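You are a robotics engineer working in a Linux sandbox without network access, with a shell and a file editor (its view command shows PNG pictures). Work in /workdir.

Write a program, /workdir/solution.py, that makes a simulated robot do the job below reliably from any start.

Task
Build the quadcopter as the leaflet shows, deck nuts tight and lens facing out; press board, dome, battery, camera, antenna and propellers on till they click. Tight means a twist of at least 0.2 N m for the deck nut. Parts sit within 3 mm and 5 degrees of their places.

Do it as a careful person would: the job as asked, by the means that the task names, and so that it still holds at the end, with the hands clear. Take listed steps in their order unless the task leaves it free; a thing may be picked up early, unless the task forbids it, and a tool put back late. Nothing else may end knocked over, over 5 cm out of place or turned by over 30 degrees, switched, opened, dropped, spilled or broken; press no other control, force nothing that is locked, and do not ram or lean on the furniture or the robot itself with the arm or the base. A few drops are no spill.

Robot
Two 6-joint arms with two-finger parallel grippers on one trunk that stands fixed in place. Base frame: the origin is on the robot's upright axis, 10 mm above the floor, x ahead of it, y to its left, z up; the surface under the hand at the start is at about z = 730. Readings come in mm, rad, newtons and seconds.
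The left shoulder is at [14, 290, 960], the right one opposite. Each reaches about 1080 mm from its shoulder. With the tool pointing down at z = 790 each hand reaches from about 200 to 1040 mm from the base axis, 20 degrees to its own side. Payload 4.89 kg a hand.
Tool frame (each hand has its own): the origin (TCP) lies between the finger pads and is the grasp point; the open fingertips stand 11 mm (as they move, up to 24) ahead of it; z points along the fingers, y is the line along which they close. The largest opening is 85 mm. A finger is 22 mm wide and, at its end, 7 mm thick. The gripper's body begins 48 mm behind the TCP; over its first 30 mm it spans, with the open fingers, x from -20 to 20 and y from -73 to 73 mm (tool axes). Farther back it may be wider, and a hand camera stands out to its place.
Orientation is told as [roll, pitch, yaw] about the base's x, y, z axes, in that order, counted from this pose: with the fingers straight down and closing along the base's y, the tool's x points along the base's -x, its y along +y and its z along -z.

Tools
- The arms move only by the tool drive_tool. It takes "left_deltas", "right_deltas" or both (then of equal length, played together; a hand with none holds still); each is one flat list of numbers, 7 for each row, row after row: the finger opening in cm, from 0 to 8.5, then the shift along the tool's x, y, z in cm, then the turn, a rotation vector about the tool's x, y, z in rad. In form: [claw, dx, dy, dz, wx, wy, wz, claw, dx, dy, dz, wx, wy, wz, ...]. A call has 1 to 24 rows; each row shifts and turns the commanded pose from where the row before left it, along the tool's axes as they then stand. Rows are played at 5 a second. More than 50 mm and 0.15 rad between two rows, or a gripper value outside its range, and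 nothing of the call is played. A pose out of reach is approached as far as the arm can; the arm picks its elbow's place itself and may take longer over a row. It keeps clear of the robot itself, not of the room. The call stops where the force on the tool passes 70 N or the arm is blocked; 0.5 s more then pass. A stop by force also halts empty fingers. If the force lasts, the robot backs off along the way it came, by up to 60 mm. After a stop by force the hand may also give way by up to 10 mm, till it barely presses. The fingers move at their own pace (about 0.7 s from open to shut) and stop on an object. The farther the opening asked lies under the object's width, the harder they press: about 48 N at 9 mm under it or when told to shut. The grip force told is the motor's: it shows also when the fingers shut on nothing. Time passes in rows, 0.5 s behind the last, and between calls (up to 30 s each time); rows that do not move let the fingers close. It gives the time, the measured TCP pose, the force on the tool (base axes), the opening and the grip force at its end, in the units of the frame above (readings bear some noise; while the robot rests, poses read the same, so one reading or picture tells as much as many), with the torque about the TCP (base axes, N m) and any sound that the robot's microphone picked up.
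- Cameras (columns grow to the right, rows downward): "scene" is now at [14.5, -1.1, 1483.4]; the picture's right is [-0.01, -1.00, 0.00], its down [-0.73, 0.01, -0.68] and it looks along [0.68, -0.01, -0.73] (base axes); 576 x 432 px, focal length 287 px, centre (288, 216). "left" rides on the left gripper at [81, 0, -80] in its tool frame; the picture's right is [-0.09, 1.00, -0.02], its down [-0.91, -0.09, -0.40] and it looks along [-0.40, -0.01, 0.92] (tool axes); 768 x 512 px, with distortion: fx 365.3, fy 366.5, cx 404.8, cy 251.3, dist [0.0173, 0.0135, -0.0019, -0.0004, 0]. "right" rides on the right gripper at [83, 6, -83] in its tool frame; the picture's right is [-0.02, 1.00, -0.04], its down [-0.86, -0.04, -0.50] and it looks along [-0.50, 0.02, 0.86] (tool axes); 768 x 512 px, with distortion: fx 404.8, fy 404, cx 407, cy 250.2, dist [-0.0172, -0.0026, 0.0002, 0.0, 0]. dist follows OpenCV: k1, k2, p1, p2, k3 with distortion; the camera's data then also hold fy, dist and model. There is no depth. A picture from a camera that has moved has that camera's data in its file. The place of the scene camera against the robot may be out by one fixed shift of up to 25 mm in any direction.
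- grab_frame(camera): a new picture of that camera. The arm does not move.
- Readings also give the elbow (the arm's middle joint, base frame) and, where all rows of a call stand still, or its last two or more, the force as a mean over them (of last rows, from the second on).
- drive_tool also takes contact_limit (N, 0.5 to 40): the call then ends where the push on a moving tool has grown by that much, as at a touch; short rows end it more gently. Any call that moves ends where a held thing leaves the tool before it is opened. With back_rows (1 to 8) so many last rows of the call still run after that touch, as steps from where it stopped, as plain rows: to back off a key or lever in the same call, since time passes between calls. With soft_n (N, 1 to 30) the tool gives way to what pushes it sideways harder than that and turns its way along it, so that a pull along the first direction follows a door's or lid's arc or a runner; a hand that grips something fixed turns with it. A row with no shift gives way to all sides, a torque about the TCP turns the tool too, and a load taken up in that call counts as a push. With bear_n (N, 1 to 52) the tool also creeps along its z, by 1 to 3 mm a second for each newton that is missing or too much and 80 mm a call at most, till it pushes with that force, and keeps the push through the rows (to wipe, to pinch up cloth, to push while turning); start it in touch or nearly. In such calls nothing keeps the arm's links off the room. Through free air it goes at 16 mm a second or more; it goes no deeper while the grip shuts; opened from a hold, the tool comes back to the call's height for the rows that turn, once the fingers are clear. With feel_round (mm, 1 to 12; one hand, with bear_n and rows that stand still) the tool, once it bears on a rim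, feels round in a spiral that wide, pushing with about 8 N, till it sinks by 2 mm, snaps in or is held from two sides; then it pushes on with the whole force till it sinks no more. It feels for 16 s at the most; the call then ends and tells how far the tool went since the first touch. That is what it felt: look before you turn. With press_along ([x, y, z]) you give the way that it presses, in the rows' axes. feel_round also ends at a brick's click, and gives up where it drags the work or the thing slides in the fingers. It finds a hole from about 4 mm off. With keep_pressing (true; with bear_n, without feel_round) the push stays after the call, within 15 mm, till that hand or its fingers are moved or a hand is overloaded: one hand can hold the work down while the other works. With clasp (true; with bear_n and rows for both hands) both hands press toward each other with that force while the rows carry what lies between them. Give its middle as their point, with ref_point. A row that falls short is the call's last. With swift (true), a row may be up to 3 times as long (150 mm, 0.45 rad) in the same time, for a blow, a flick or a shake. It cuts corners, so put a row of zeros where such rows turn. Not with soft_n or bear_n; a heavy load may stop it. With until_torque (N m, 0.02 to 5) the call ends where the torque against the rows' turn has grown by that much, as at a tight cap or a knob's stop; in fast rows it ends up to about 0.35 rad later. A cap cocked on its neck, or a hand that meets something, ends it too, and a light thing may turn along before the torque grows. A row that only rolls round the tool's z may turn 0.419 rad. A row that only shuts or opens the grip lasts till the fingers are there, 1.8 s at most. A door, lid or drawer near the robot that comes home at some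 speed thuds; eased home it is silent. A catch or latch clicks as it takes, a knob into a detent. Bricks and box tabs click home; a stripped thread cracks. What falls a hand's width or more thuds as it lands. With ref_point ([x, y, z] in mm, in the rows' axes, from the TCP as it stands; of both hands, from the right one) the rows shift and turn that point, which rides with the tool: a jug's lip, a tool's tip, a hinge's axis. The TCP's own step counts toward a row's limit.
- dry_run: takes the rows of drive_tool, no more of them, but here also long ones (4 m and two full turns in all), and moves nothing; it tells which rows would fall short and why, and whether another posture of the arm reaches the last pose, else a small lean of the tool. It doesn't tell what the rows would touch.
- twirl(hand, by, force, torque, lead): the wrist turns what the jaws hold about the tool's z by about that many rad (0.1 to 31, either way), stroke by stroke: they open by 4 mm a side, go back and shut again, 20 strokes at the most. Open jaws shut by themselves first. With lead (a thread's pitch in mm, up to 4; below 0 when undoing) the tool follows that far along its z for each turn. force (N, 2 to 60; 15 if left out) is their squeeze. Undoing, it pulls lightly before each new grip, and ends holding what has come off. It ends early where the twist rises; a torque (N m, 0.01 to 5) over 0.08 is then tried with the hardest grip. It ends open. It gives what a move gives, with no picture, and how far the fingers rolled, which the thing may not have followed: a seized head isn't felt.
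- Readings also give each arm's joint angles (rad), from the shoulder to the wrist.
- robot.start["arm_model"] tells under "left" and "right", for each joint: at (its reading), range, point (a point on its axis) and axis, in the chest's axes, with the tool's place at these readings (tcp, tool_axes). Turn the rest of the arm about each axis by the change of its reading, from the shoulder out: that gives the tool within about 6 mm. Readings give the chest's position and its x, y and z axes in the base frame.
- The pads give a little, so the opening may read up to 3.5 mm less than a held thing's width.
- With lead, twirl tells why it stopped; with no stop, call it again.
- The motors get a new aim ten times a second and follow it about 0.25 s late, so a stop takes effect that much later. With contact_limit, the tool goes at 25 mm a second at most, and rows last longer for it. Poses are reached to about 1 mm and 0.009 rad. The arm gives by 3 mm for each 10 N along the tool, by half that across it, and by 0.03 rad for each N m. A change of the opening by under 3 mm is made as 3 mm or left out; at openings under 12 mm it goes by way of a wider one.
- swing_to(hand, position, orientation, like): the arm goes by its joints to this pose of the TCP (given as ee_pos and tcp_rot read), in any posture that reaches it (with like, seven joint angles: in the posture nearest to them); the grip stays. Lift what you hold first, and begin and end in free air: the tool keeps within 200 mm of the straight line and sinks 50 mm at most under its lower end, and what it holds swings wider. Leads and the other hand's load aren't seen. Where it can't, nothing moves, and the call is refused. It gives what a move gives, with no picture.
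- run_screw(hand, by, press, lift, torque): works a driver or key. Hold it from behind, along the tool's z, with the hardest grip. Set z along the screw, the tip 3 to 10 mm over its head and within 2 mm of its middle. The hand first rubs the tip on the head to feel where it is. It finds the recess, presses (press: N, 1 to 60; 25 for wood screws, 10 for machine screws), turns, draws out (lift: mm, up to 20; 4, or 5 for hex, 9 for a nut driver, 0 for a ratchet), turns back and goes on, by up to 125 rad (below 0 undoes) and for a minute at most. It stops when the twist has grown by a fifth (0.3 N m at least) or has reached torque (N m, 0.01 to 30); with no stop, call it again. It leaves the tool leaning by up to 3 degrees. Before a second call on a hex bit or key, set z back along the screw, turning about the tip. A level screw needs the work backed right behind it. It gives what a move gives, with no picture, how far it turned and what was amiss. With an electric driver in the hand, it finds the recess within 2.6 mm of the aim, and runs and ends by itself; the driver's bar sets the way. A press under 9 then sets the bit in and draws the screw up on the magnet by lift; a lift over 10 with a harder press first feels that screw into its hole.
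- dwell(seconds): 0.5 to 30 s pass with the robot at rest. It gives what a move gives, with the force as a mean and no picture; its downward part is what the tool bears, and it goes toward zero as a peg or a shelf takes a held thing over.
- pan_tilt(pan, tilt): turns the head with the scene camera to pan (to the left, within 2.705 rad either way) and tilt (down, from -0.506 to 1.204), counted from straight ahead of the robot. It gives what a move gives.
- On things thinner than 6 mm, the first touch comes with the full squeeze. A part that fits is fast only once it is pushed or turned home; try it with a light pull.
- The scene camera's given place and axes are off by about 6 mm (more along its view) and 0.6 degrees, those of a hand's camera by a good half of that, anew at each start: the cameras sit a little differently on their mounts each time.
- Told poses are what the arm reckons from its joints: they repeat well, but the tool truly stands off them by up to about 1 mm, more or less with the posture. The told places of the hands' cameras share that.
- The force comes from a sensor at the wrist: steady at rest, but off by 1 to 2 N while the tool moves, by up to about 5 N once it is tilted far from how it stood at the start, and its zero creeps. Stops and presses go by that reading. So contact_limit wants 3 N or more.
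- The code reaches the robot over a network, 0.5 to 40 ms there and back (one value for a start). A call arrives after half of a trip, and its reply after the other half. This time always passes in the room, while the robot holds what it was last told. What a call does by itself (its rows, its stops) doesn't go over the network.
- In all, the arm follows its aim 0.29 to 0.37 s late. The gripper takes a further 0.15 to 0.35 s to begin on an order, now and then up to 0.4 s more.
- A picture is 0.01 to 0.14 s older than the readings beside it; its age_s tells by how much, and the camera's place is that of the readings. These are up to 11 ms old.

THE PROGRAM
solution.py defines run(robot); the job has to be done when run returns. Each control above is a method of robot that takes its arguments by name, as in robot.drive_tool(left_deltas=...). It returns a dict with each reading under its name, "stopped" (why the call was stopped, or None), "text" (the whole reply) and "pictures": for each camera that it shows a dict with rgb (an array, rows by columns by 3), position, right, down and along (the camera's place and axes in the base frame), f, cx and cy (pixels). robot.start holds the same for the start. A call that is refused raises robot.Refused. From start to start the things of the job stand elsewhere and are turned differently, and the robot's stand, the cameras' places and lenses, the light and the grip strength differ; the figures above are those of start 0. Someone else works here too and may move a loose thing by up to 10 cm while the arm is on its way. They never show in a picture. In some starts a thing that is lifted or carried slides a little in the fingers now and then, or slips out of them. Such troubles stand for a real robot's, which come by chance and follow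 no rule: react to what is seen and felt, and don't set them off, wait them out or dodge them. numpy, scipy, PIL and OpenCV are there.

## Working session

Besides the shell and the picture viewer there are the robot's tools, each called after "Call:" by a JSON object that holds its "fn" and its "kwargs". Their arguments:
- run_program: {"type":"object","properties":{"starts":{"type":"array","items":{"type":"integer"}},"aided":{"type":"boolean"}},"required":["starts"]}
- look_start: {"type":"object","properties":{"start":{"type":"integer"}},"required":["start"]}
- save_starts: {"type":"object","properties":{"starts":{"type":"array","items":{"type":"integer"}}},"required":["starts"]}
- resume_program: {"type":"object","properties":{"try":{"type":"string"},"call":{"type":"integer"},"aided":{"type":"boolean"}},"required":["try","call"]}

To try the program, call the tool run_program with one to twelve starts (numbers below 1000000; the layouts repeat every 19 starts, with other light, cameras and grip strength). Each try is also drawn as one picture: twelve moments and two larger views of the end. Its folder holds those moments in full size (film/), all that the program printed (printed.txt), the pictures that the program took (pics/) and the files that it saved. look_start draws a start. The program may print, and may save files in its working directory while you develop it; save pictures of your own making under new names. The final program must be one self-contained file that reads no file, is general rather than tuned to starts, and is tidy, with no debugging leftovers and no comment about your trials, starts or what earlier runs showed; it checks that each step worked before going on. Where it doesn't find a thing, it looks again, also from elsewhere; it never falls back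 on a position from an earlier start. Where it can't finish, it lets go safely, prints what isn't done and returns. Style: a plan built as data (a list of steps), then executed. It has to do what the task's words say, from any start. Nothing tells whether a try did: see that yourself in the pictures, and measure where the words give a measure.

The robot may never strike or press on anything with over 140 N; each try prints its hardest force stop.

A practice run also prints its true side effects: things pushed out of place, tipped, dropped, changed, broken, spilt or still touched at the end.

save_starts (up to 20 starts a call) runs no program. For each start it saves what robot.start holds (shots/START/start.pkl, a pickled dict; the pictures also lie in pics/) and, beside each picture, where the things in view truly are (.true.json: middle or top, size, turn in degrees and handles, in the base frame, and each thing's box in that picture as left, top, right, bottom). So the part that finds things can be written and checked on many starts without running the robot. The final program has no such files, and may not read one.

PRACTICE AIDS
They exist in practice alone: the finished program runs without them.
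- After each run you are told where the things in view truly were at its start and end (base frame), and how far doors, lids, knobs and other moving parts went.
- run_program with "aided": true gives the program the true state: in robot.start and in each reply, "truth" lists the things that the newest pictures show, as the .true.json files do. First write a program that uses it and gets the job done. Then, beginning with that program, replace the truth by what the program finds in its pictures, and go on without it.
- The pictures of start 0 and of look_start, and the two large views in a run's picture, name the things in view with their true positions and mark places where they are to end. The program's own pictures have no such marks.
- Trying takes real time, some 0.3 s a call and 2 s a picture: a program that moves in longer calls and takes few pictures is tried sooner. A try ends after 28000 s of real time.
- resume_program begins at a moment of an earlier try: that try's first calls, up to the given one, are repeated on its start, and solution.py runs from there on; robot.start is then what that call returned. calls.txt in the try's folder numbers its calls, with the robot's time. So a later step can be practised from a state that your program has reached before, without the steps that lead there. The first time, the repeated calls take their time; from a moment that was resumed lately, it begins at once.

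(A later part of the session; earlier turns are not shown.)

```bash
cd /workdir && ls && wc -l src/* && cat src/a_geom.py src/b_parts.py
```

```text
bak_src_1
bak_src_2
dev
pics
runs
shots
solution.py
src
start0
v
   177 src/a_geom.py
   134 src/b_parts.py
   213 src/c_view.py
    73 src/d_table.py
   280 src/e_find.py
   131 src/e_hunt.py
   239 src/f_hand.py
   417 src/g_handle.py
   326 src/h_build.py
    65 src/i_plan.py
  2055 total
import itertools
from collections import Counter
from dataclasses import dataclass, field, replace
from functools import cache

import cv2
import numpy as np
from scipy.spatial import ConvexHull
from scipy.spatial.transform import Rotation

# ----------------------------------------------------------------------------
# Poses: 4 x 4 matrices, in mm and rad
# ----------------------------------------------------------------------------


def shift(x=0.0, y=0.0, z=0.0):
    pose = np.eye(4)
    pose[:3, 3] = x, y, z
    return pose


def turn(x=0.0, y=0.0, z=0.0):
    pose = np.eye(4)
    pose[:3, :3] = cv2.Rodrigues(np.array([x, y, z], float))[0]
    return pose


def nudge(six):
    """The pose for a shift and a rotation vector."""
    return shift(*six[:3]) @ turn(*six[3:6])


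def inverse(pose):
    back = np.eye(4)
    back[:3, :3] = pose[:3, :3].T
    back[:3, 3] = -back[:3, :3] @ pose[:3, 3]
    return back


def apply(pose, points):
    return np.asarray(points, float) @ pose[:3, :3].T + pose[:3, 3]


def rotvec(pose):
    return Rotation.from_matrix(pose[:3, :3]).as_rotvec()


def apart(a, b):
    """Distance and angle between two poses."""
    step = inverse(a) @ b
    return norm(step[:3, 3]), norm(rotvec(step))


def heading(pose):
    return float(np.arctan2(pose[1, 0], pose[0, 0]))


def tilt(pose):
    return float(np.arccos(np.clip(pose[2, 2], -1, 1)))


def wrap(angle):
    return (angle + np.pi) % (2 * np.pi) - np.pi


def norm(vector):
    return np.linalg.norm(vector, axis=-1)


def unit(vector):
    return vector / np.maximum(norm(vector), 1e-9)[..., None]


def swivel(a, b):
    """The rotation vector that turns one direction into another."""
    return unit(np.cross(a, b)) * np.arctan2(norm(np.cross(a, b)), a @ b)


# ----------------------------------------------------------------------------
# Shapes: unions of convex solids, with points sampled along their edges
# ----------------------------------------------------------------------------


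def ring(radius, z=0.0, at=(0.0, 0.0), sides=24):
    angle = np.arange(sides) * 2 * np.pi / sides
    return np.c_[at[0] + radius * np.cos(angle), at[1] + radius * np.sin(angle), np.full(sides, z)]


def bore(radius, z, at=(0.0, 0.0)):
    """A ring that faces down."""
    return ring(radius, z, at, 12)[::-1]


def oblong(half_x, half_y, z=0.0, at=(0.0, 0.0)):
    return np.array([[at[0] + i * half_x, at[1] + j * half_y, z] for i, j in ((1, 1), (-1, 1), (-1, -1), (1, -1))])


def lathe(profile, at=(0.0, 0.0), sides=24):
    return np.vstack([ring(radius, z, at, sides) for radius, z in profile])


def slab(outline, bottom, top):
    return np.array([[x, y, z] for z in (bottom, top) for x, y in outline])


def block(half_x, half_y, bottom, top, at=(0.0, 0.0), bevel=0.0):
    if not bevel:
        return np.vstack([oblong(half_x, half_y, z, at) for z in (bottom, top)])
    faces = [oblong(half_x - bevel, half_y - bevel, z, at) for z in (bottom, top)]
    for z in (bottom + bevel, top - bevel):
        faces += [oblong(half_x, half_y - bevel, z, at), oblong(half_x - bevel, half_y, z, at)]
    return np.vstack(faces)


def mirrored(outline):
    return list(outline) + [(x, -y) for x, y in outline]


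class Shape:
    """Convex solids (each given by its corners), marks (closed outlines, anticlockwise, on a face or inside
    a clear solid) and dim solids, whose edges do not show in pictures."""

    def __init__(self, solids, marks=(), dim=(), scale=1.0, pitch=1.5):
        self.solids = [scale * np.asarray(corners, float) for corners in [*solids, *dim]]
        self.corners = np.vstack(self.solids + [scale * np.asarray(mark, float) for mark in marks])
        edges, planes, first = [], [], 0
        for index, corners in enumerate(self.solids):
            hull = ConvexHull(corners)
            planes.append(np.unique(hull.equations.round(4), axis=0))
            for face, neighbours in enumerate(hull.neighbors):
                for opposite, other in enumerate(neighbours):
                    left, right = hull.equations[face, :3], hull.equations[other, :3]
                    if face < other and left @ right < 0.9995:
                        a, b = np.delete(hull.simplices[face], opposite) + first
                        edges.append((a, b, left, right, left @ right < 0.8, index))
            first += len(corners)
        for index, mark in enumerate(marks, len(self.solids)):
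            normal = unit(np.cross(mark[1] - mark[0], mark[2] - mark[1]))
            edges += [(first + k, first + (k + 1) % len(mark), normal, normal, True, index) for k in range(len(mark))]
            first += len(mark)
        a, b, left, right, sharp, owner = (np.array(column) for column in zip(*edges))
        count = np.maximum(1, np.round(norm(self.corners[a] - self.corners[b]) / pitch)).astype(int)
        edge = np.repeat(np.arange(len(count)), count)
        self.ends = a[edge], b[edge], np.concatenate([(np.arange(n) + 0.5) / n for n in count])[:, None]
        span = self.corners[b[edge]] - self.corners[a[edge]]
        self.points = self.corners[a[edge]] + self.ends[2] * span
        self.tangents = unit(span)
        self.weights = np.sqrt(norm(span) / count[edge] / pitch)
        self.left, self.right, self.sharp, self.owner = left[edge], right[edge], sharp[edge], owner[edge]
        self.shown = (self.owner < len(solids)) | (self.owner >= len(self.solids))
        self.planes = np.vstack(planes)
        self.firsts = np.cumsum([0] + [len(p) for p in planes[:-1]])
        self.inner = (self.owner >= len(self.solids)) & (self.distance(self.points) < -0.3)
        self.middle = (self.corners.min(0) + self.corners.max(0)) / 2
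        self.radius = float(norm(self.corners - self.middle).max())

    def hides(self, points, eye, swell):
        """Which points lie behind the shape, grown by swell, as seen from the eye (all in its own axes)."""
        normals = self.planes[:, :3].T.astype(np.float32)
        height = points.astype(np.float32) @ normals + (self.planes[:, 3] - swell).astype(np.float32)
        rate = (eye - points).astype(np.float32) @ normals
        crossing = -height / np.where(np.abs(rate) < 1e-6, 1e-6, rate)
        enters = np.maximum.reduceat(np.where(rate < 0, crossing, 0), self.firsts, axis=1)
        leaves = np.minimum.reduceat(np.where(rate < 0, 1, crossing), self.firsts, axis=1)
        return (np.maximum(enters, 0) < leaves).any(axis=1)

    def distance(self, points):
        """How far the points lie outside the shape, at least."""
        height = points @ self.planes[:, :3].T + self.planes[:, 3]
        return np.maximum.reduceat(height, self.firsts, axis=1).min(axis=1)

    def seen_edges(self, eye):
        """Indices of the sampled points on creases and outlines that the eye sees."""
        sight = eye - self.points
        left, right = (sight * self.left).sum(1) > 0, (sight * self.right).sum(1) > 0
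        index = np.flatnonzero(self.shown & ((left != right) | (self.sharp & left)))
        return index[self.inner[index] | ~self.hides(self.points[index], eye, -0.12)]


# ----------------------------------------------------------------------------
# The kit at its nominal size; each part's axes stand upright as it sits when fitted
# ----------------------------------------------------------------------------

SIGNS = (1, -1)
CORNERS = tuple(itertools.product(SIGNS, SIGNS))
FRAME_TOP, ARM_TOP, DECK_TOP, BOSS_TOP, MOTOR_TOP = 14.0, 22.0, 27.0, 31.0, 38.2
HOLES_RADIUS, MOTOR_RADIUS = 30.5, 110.0
STUD_X, CAMERA_X, BATTERY_X, ANTENNA_X = 39.0, 68.0, -69.0, -95.0


def post(radius, bottom, top, at):
    return lathe([(radius, bottom), (radius, top - 0.9), (radius - 0.7, top)], at, 12)


def hole(radius, top, x=0.0):
    return ring(radius, top, (x, 0), 12), bore(radius, 0, (x, 0))


def frame_solids():
    side = [(82, 16), (50, 35), (-85, 35), (-104, 9)]
    outline = side + [(x, -y) for x, y in side[::-1]]
    top = FRAME_TOP
    solids = [post(2.4, top, top + 7.5, np.array(corner) * radius / np.sqrt(2)) for radius in (23, 38) for corner in CORNERS]
    solids += [post(2.3, top, top + 18.5, (sign * STUD_X, 0)) for sign in SIGNS] + [post(3, top, top + 8, (ANTENNA_X, 0))]
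    for x, half_x, half_y in ((CAMERA_X, 11.9, 11.9), (BATTERY_X, 13.9, 29.9)):
        for sign in SIGNS:
            solids.append(block(0.95, half_y + 0.95, top, top + 4.8, (x + sign * half_x, 0)))
            solids.append(block(half_x + 0.95, 0.95, top, top + 4.8, (x, sign * half_y)))
    marks = [oblong(3.7, 2.2, top + 0.1, (x, sign * 5)) for x in (CAMERA_X, BATTERY_X) for sign in SIGNS]
    return solids, marks + [slab(outline, top, top)[:8]], [slab(outline, 0, top)]


def arm_solids():
    motor = (MOTOR_RADIUS - HOLES_RADIUS, 0)
    solids = [slab(mirrored([(-14.5, 8.05), (motor[0], 8.05)]), 0, 8), lathe([(14, 0), (14, 8)], motor, 32),
              lathe([(11.95, 9.4), (11.95, 23.2), (11, 24.2)], motor, 32), post(2, 24.2, 32, motor)]
    marks = [*hole(2.7, 8, 7.5), *hole(2.7, 8, -7.5), oblong(22, 2.65, 8.3, (47.5, 0))]
    return solids, marks, [lathe([(5.5, -14), (7.2, 0)], motor, 12), lathe([(10.7, 8), (10.7, 9.4)], motor, 12)]


def plate_solids():
    outline = [(i * (39 + 12 * np.cos(t)), j * (16 + 12 * np.sin(t))) for i, j in CORNERS for t in np.linspace(0, np.pi / 2, 5)]
    solids = [slab(outline, 0, 5), lathe([(21.7, 5), (21.7, 8), (20.7, 9)], sides=40)]
    solids += [post(1.5, 9, 15, 10 * np.array(corner)) for corner in CORNERS]
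    return solids, [*hole(2.75, 5, STUD_X), *hole(2.75, 5, -STUD_X)], []


def nut_solids():
    return [lathe([(10.05, 5), (10.05, 14)], sides=40), lathe([(6, 0), (6, 5)])], hole(2.7, 14), []


def board_solids():
    feet = [lathe([(4, 0), (4, 7)], 10 * np.array(corner), 16) for corner in CORNERS]
    return feet, [oblong(14, 14, 8.6)], [block(14, 14, 7, 8.6), block(4.2, 4.2, 8.6, 10.8)]


def dome_solids():
    shell = lathe([(24.9, 0), (24.9, 16), (21.7, 25.3), (17.3, 29.1), (12, 31.7), (1, 34)], sides=40)
    return [shell], [ring(22.05, 0.4, sides=40), ring(20.25, 23.75, sides=40), ring(0.85, 34), ring(22.05, sides=40)[::-1]], []


def battery_solids():
    return [block(28.05, 12.05, 0, 21, bevel=2)], [oblong(22, 8.9, 21)], []


def camera_solids():
    lens = apply(shift(z=13) @ turn(y=np.pi / 2), lathe([(6, 10), (6, 19)], sides=20))
    return [block(10, 10, 0, 22, bevel=1.5), lens], [], []


def antenna_solids():
    return [lathe([(7.55, 0), (7.55, 8.6)], sides=6), lathe([(7.3, 8.6), (6.3, 14.5), (5.5, 17)]),
            lathe([(6.3, 10), (6.3, 29.9), (4, 34)])], [bore(3.2, 0)], []


def propeller_solids(hand):
    blade = []
    for x, half in ((7.6, 3.9), (18.3, 7.1), (28.5, 7.6), (38.7, 5.8), (44.9, 3)):
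        pitch = hand * (0.625 - 0.0098 * x)
        blade += [(x, sign * half * np.cos(pitch), 5 + sign * half * np.sin(pitch)) for sign in SIGNS]
        blade += [(x, 0, 5 + sign * 0.8) for sign in SIGNS]
    hub = lathe([(7.95, 0), (7.95, 10.1), (6.65, 13.3), (3.6, 15.4), (0.3, 16)])
    return [hub] + [apply(turn(z=angle), blade) for angle in (0, np.pi)], [bore(2.3, 0)], []


def tipped(*degrees):
    """Orientations, each tipped about x and y by a pair of angles."""
    return tuple(turn(x=np.radians(x)) @ turn(y=np.radians(y)) for x, y in degrees)


@dataclass(frozen=True, eq=False)
class Kind:
    name: str
    solids: tuple
    count: int
    folds: int  # it looks alike so many times in a turn about its z; 0 if it is round
    crisp: float  # its usual edge score
    tint: tuple  # hue, tolerance and least saturation of the patch by which it is spotted; empty if it is grey
    patch: tuple  # that patch's middle (x, z) in the part's axes, its area and its share of the part's outline
    grips: tuple  # from above: the fingertips' x and z, the width between them, and the hand's turn in degrees
    pinches: tuple  # from any side: their middle's x and z, their width, and the axis along which the fingers close
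    rests: tuple = tipped((0, 0))  # how it lies on the bare table
    leans: tuple = ()  # how it may lie on other things


RED, YELLOW, ORANGE, GOLD = (355, 22, 0.22), (56, 14, 0.25), (24, 14, 0.35), (38, 16, 0.35)
GREEN, BLUE, PURPLE = (140, 45, 0.15), (222, 24, 0.25), (280, 35, 0.1)
ALL_ROUND = range(0, 180, 30)
X, Y, Z, ROUND = range(4)
FRAME = Kind("frame", frame_solids(), 1, 1, 0.42, (), (-11, 7, 13500, 0.9), ((-8, 3, 70, 0),), ((-8, 7, 70, Y),))
RED_ARM = Kind("red arm", arm_solids(), 2, 1, 0.56, RED, (79.5, 23, 550, 0.14), ((12, 1, 16, 0),),
               ((0, 4, 16, Y), (24, 4, 16, Y), (48, 4, 16, Y), (79.5, 19, 24, ROUND)), tipped((0, -8.9)), tipped((0, 0)))
YELLOW_ARM = replace(RED_ARM, name="yellow arm", tint=YELLOW)
PLATE = Kind("deck plate", plate_solids(), 1, 2, 0.5, GREEN, (0, 5, 6000, 0.9), ((0, 0.8, 56, 0),),
             ((0, 2.5, 56, Y), (25, 2.5, 56, Y), (-25, 2.5, 56, Y), (0, 8.2, 43.4, ROUND)),
             leans=tipped((0, 12), (0, -12), (14, 0), (-14, 0)))
NUT = Kind("deck nut", nut_solids(), 2, 0, 0.58, (), (0, 8, 800, 0.9),
           tuple((0, 4, 20, angle) for angle in ALL_ROUND), ((0, 10, 20, ROUND),))
BOARD = Kind("board", board_solids(), 1, 4, 0.45, PURPLE, (0, 8, 800, 0.6),
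             ((0, 1.5, 28, 0), (0, 1.5, 28, 90)), ((0, 6, 28, X), (0, 6, 28, Y)))
DOME = Kind("dome", dome_solids(), 1, 0, 0.38, (), (0, 12, 3000, 0.9),
            tuple((0, 4, 50, angle) for angle in ALL_ROUND), ((0, 10, 50, ROUND),))
BATTERY = Kind("battery", battery_solids(), 1, 2, 0.6, BLUE, (0, 14, 1900, 0.7),
               ((0, 7, 56, 90),), ((0, 13, 56, X), (0, 13, 24, Y)))
CAMERA = Kind("camera", camera_solids(), 1, 1, 0.52, ORANGE, (0, 14, 650, 0.8), ((0, 7, 20, 0),), ((0, 14, 20, Y), (4.5, 13, 29, X)))
ANTENNA = Kind("antenna", antenna_solids(), 1, 6, 0.54, GOLD, (0, 4.3, 170, 0.2),
               tuple((0, 17, 12.6, angle) for angle in ALL_ROUND), ((0, 24, 12.6, ROUND),), tipped((0, 0), (0, 94)))
RED_PROPELLER = Kind("red propeller", propeller_solids(1), 2, 2, 0.64, RED, (0, 7, 1100, 0.9),
                     ((0, 1, 16, 0),), ((0, 6, 16, Y), (0, 8, 16, Z)))
YELLOW_PROPELLER = replace(RED_PROPELLER, name="yellow propeller", solids=propeller_solids(-1), tint=YELLOW)
LOOSE = (PLATE, RED_ARM, YELLOW_ARM, RED_PROPELLER, YELLOW_PROPELLER, BATTERY, CAMERA, BOARD, NUT, DOME, ANTENNA)
```

```bash
cd /workdir && cat src/c_view.py src/d_table.py
```

```text
# ----------------------------------------------------------------------------
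# Pictures, and fitting shapes to their edges
# ----------------------------------------------------------------------------


def sample(image, pixels, mode=cv2.INTER_LINEAR):
    """The image's values at pixels of any array shape; zero outside it."""
    flat = np.asarray(pixels, np.float32).reshape(-1, 2)
    padded = np.resize(flat, (-(-len(flat) // 1024), 1024, 2))
    values = cv2.remap(image, padded, None, mode).reshape(-1, *image.shape[2:])
    return values[:len(flat)].reshape(pixels.shape[:-1] + image.shape[2:])


class View:
    """One picture with its camera's pose, and the bodies (shape, pose, swell) that block the sight."""

    def __init__(self, picture, correction=np.eye(4)):
        self.rgb = np.ascontiguousarray(picture["rgb"], np.float32)
        u, _, v = np.linalg.svd(np.column_stack([picture["right"], picture["down"], picture["along"]]))
        self.told = shift(*picture["position"])
        self.told[:3, :3] = u @ v
        self.pose = self.told @ correction
        self.focal = np.array([picture["f"], picture.get("fy", picture["f"])])
        self.centre = np.array([picture["cx"], picture["cy"]])
        self.lens = np.asarray(picture.get("dist", np.zeros(5)), float)
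        self.blockers = []
        self.fields = {}

    @property
    def eye(self):
        return self.pose[:3, 3]

    def project(self, points, camera=None):
        local = apply(inverse(self.pose if camera is None else camera), points)
        depth = np.maximum(local[..., 2], 1.0)
        x, y = np.clip(local[..., 0] / depth, -1.6, 1.6), np.clip(local[..., 1] / depth, -1.2, 1.2)
        k1, k2, p1, p2, k3 = self.lens
        r2 = x * x + y * y
        radial = 1 + r2 * (k1 + r2 * (k2 + r2 * k3))
        bent = (x * radial + 2 * p1 * x * y + p2 * (r2 + 2 * x * x), y * radial + p1 * (r2 + 2 * y * y) + 2 * p2 * x * y)
        return np.stack(bent, -1) * self.focal + self.centre

    def rays(self, pixels):
        straight = cv2.undistortPoints(((pixels - self.centre) / self.focal)[:, None], np.eye(3), self.lens)[:, 0]
        return np.c_[straight, np.ones(len(straight))] @ self.pose[:3, :3].T

    def sees(self, points, others=(), border=4):
        """Which points are inside the picture and not behind a blocker or one of the other bodies."""
        pixels = self.project(points)
        seen = ((pixels > border) & (pixels < np.array(self.rgb.shape[1::-1]) - 1 - border)).all(-1)
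        for shape, pose, swell in [*self.blockers, *others]:
            if seen.any():
                back = inverse(pose)
                seen[seen] = ~shape.hides(apply(back, points[seen]), apply(back, self.eye), swell)
        return seen

    def open_sight(self):
        """For every fourth pixel, 1 where no blocker is in the way."""
        rows, columns = self.rgb.shape[:2]
        pixels = np.stack(np.meshgrid(np.arange(0, columns, 4), np.arange(0, rows, 4)), -1)
        far = self.eye + 1000 * self.rays(pixels.reshape(-1, 2))
        return self.sees(far).reshape(pixels.shape[:2]).astype(np.float32)

    def edges_of(self, shape, pose, others=()):
        index = shape.seen_edges(apply(inverse(pose), self.eye))
        return index[self.sees(apply(pose, shape.points[index]), others)]

    def trace(self, shape, pose, index):
        """Pixels of a shape's edge points, and the edges' normals in the picture."""
        pixels = self.project(apply(pose, shape.points[index]))
        along = unit(self.project(apply(pose, shape.points[index] + 0.1 * shape.tangents[index])) - pixels)
        return pixels, np.c_[-along[:, 1], along[:, 0]]

    def edge_field(self, blur):
        """Cosine and sine of twice the edge normal's angle, scaled by the edge's (saturating) strength."""
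        if blur not in self.fields:
            if blur:
                self.fields[blur] = cv2.GaussianBlur(self.edge_field(0), (0, 0), blur)
            else:
                smooth = cv2.GaussianBlur(self.rgb, (0, 0), 0.6)
                gx, gy = (cv2.Scharr(smooth, -1, dx, 1 - dx, scale=1 / 32) for dx in (1, 0))
                xx, xy, yy = (gx * gx).mean(2), (gx * gy).mean(2), (gy * gy).mean(2)
                strength = xx + yy
                level = 0.5 * (strength + cv2.dilate(strength, np.ones((3, 3)))) + 25
                self.fields[0] = np.dstack([xx - yy, 2 * xy]) / level[..., None]
        return self.fields[blur]

    def agreement(self, pixels, normals, blur=0):
        """From -1 to 1: how well the picture's edges run along the given ones."""
        values = sample(self.edge_field(blur), pixels)
        return values[..., 0] * (normals[:, 0] ** 2 - normals[:, 1] ** 2) + values[..., 1] * 2 * normals.prod(1)

    def nearest_edges(self, pixels, normals, reach):
        """For each pixel, the offset along its normal to the likeliest edge, and a confidence from 0 to 1."""
        steps = np.arange(-reach - 1.5, reach + 1.75, 0.5)
        along = np.c_[normals[:, 1], -normals[:, 0]]
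        grid = pixels[:, None] + normals[:, None] * steps[:, None]
        profile = sum(sample(self.rgb, grid + side * along[:, None], cv2.INTER_CUBIC) for side in (-1, 0, 1)) / 3
        slope = np.sqrt(((profile[:, 3:] - profile[:, :-3]) ** 2).mean(2)) / 1.5
        places = steps[1:-4] + 0.75
        before, peak, after = slope[:, :-2], slope[:, 1:-1], slope[:, 2:]
        merit = np.where((peak >= before) & (peak > after), np.sqrt(peak) * np.exp(-(places / reach) ** 2), 0)
        best = np.arange(len(pixels)), merit.argmax(1)
        bend = np.minimum(before[best] + after[best] - 2 * peak[best], -1e-6)
        offset = places[best[1]] + 0.25 * np.clip((before[best] - after[best]) / bend, -1, 1)
        return offset, (merit[best] > 0) * peak[best] ** 2 / (peak[best] ** 2 + 64)


@dataclass
class Match:
    """Edge points of a shape, and the lines in one picture on which they should lie."""
    view: View
    index: np.ndarray
    points: np.ndarray
    targets: np.ndarray
    normals: np.ndarray
    weights: np.ndarray

    @classmethod
    def find(cls, view, shape, pose, reach, others=()):
        index = view.edges_of(shape, pose, others)
        if len(index) < 6:
            return None
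        pixels, normals = view.trace(shape, pose, index)
        offset, confidence = view.nearest_edges(pixels, normals, reach)
        targets = pixels + offset[:, None] * normals
        return cls(view, index, shape.points[index], targets, normals, confidence * shape.weights[index])

    def misses(self, points, camera=None):
        return ((self.view.project(points, camera) - self.targets) * self.normals).sum(1)


def gauss_newton(misses, weights, guess, spread, slack):
    """Minimise the misses (pixels), toning down those over the slack, with a prior of the given spread about zero."""
    for _ in range(3):
        miss = misses(guess)
        rates = np.column_stack([(misses(guess + 1e-4 * step) - miss) / 1e-4 for step in np.eye(len(guess))])
        trust = weights ** 2 / (1 + (miss / slack) ** 2)
        guess = guess - np.linalg.solve((rates.T * trust) @ rates + np.diag(spread ** -2.0), (rates.T * trust) @ miss + guess / spread ** 2)
    return guess


def about(pivot, six):
    """The motion that shifts along and turns about the pivot's axes."""
    return pivot @ nudge(six) @ inverse(pivot)


def pivot_of(shape, pose, axes=None):
    pivot = np.eye(4) if axes is None else axes.copy()
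    pivot[:3, 3] = apply(pose, shape.middle)
    return pivot


def align(views, shape, pose, span, step, swing=0.0, others=(), axes=None):
    """Search a grid of shifts along the axes' x and y, and turns about their z, for the best edge agreement."""
    pivot = pivot_of(shape, pose, axes)
    offsets = np.arange(-np.ceil(span / step), np.ceil(span / step) + 1) * step
    grid = np.stack(np.meshgrid(offsets, offsets), -1).reshape(-1, 2).astype(np.float32)
    turns = int(np.ceil(swing * shape.radius / step / 1.5))
    seen = [(view, view.edges_of(shape, pose, others)) for view in views]
    seen = [(view, index[::1 + len(index) // 300]) for view, index in seen if len(index) > 5]
    best = -np.inf, pose
    for angle in np.linspace(-swing, swing, 2 * turns + 1) if seen else ():
        turned = about(pivot, [0, 0, 0, 0, 0, angle]) @ pose
        total = 0
        for view, index in seen:
            pixels, normals = view.trace(shape, turned, index)
            points = apply(turned, shape.points[index])
            rates = np.stack([view.project(points + pivot[:3, k]) - pixels for k in (0, 1)]).astype(np.float32)
            moved = pixels.astype(np.float32) + np.tensordot(grid, rates, 1)
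            blur = int(np.clip(round(0.45 * step * float(norm(rates).mean())), 0, 3))
            total = total + view.agreement(moved, normals, blur).sum(1)
        if total.max() > best[0]:
            best = total.max(), about(pivot, [*grid[total.argmax()], 0, 0, 0, angle]) @ pose
    return best[1]


def refine(views, bodies, spread, reaches=(3, 2, 1.5), others=(), axes=None, prior=None):
    """Move rigidly joined bodies (shape, pose) onto the pictures' edges and give the first one's pose.
    The spread is the uncertainty of the prior pose, along and about the axes."""
    shape, pose = bodies[0]
    prior = pose if prior is None else prior
    pivot = pivot_of(shape, prior, axes)
    start = inverse(pivot) @ pose @ inverse(prior) @ pivot
    six = np.r_[start[:3, 3], rotvec(start)]
    bodies = [(body, prior @ inverse(pose) @ place) for body, place in bodies]
    spread = np.asarray(spread, float)
    for reach in reaches:
        moved = [(body, about(pivot, six) @ place, -0.1) for body, place in bodies]
        matches = [(Match.find(view, body, moved[k][1], reach, [*others, *moved[:k], *moved[k + 1:]]), place)
                   for view in views for k, (body, place) in enumerate(bodies)]
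        matches = [(match, apply(place, match.points)) for match, place in matches if match]
        if not matches:
            break

        def misses(trial):
            motion = about(pivot, trial)
            return np.concatenate([match.misses(apply(motion, points)) for match, points in matches])

        six = gauss_newton(misses, np.concatenate([match.weights for match, _ in matches]), six, spread, reach / 3)
    return about(pivot, six) @ prior


def edge_score(views, shape, pose, others=()):
    """Mean agreement of the shape's visible edges with the pictures; zero if too little of it is in sight."""
    values = []
    for view in views:
        index = view.edges_of(shape, pose, others)
        if len(index) > 12:
            values.append(view.agreement(*view.trace(shape, pose, index)))
    return float(np.concatenate(values).mean()) if values else 0.0


# ----------------------------------------------------------------------------
# The table top as a grid of cells
# ----------------------------------------------------------------------------

CELL = 2.0
GRID = np.stack(np.meshgrid(np.arange(260, 1020, CELL), np.arange(-780, 780, CELL), indexing="ij"), -1)


def disc(radius):
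    return cv2.getStructuringElement(cv2.MORPH_ELLIPSE, (2 * round(radius / CELL) + 1,) * 2)


def morph(mask, operation, radius):
    return cv2.morphologyEx(mask.astype(np.uint8), operation, disc(radius)) > 0


def distances(mask):
    """How far each cell lies outside the mask; negative inside it."""
    outside, inside = (cv2.distanceTransform(part.astype(np.uint8), cv2.DIST_L2, 5) for part in (~mask, mask))
    return CELL * np.clip(outside - inside, -500, 500)


def cells(points):
    """Column and row in the grid."""
    return ((np.asarray(points)[..., :2] - GRID[0, 0]) / CELL)[..., ::-1]


def paint(layer, points, value=1):
    """Fill the convex outline of the points."""
    cv2.fillConvexPoly(layer, cv2.convexHull(np.int32(cells(points).round())), value)
    return layer


def patches(mask, least, most=np.inf):
    """The places of the cells of each connected patch whose area lies between the bounds."""
    _, labels, stats, _ = cv2.connectedComponentsWithStats(mask.astype(np.uint8), connectivity=4)
    areas = stats[:, cv2.CC_STAT_AREA] * CELL ** 2
    return [labels == k for k in np.flatnonzero((areas > least) & (areas < most)) if k]


class Sheet:
    """A picture laid flat on the table, its colours balanced against the grey of the mat."""

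    def __init__(self, view, z):
        self.view, self.z = view, z
        points = np.dstack([GRID, np.full(GRID.shape[:2], z)])
        pixels = view.project(points)
        steep = norm(GRID - view.eye[:2]) < 1.6 * (view.eye[2] - z)
        self.seen = steep & (sample(view.open_sight(), pixels / 4) > 0.99)
        rgb = sample(cv2.GaussianBlur(view.rgb, (0, 0), 0.9), pixels) + 4
        greyish = self.seen & (rgb.min(2) > np.maximum(50, 0.75 * rgb.max(2)))
        rgb /= np.median(rgb[greyish], axis=0) if greyish.any() else 128
        self.hue, self.saturation, self.light = cv2.split(cv2.cvtColor(rgb, cv2.COLOR_RGB2HSV))
        level = np.log(rgb.mean(2))
        slope = np.hypot(*(cv2.Sobel(level, -1, dx, 1 - dx, scale=1 / 8) for dx in (1, 0)))
        self.marked = self.seen & ((self.saturation > 0.09) | (slope > 0.06))
        plain = patches(morph(self.seen & ~self.marked, cv2.MORPH_OPEN, 6), 0)
        self.bare = max(plain, key=np.sum, default=np.zeros_like(self.seen))

    def tinted(self, hue, width, saturation):
        return self.seen & (np.abs((self.hue - hue + 180) % 360 - 180) < width) & (self.saturation > saturation) & (self.light > 0.3)

    def behind(self, points):
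        """The places on the table that some points hide."""
        eye = self.view.eye
        return eye + (points - eye) * (eye[2] - self.z) / np.maximum(eye[2] - points[:, 2:], 10)

    def place(self, patch, height):
        """Where the middle of a patch lies if it shows something at that height."""
        eye = self.view.eye
        return eye[:2] + (GRID[patch].mean(0) - eye[:2]) * (1 - height / (eye[2] - self.z))
```

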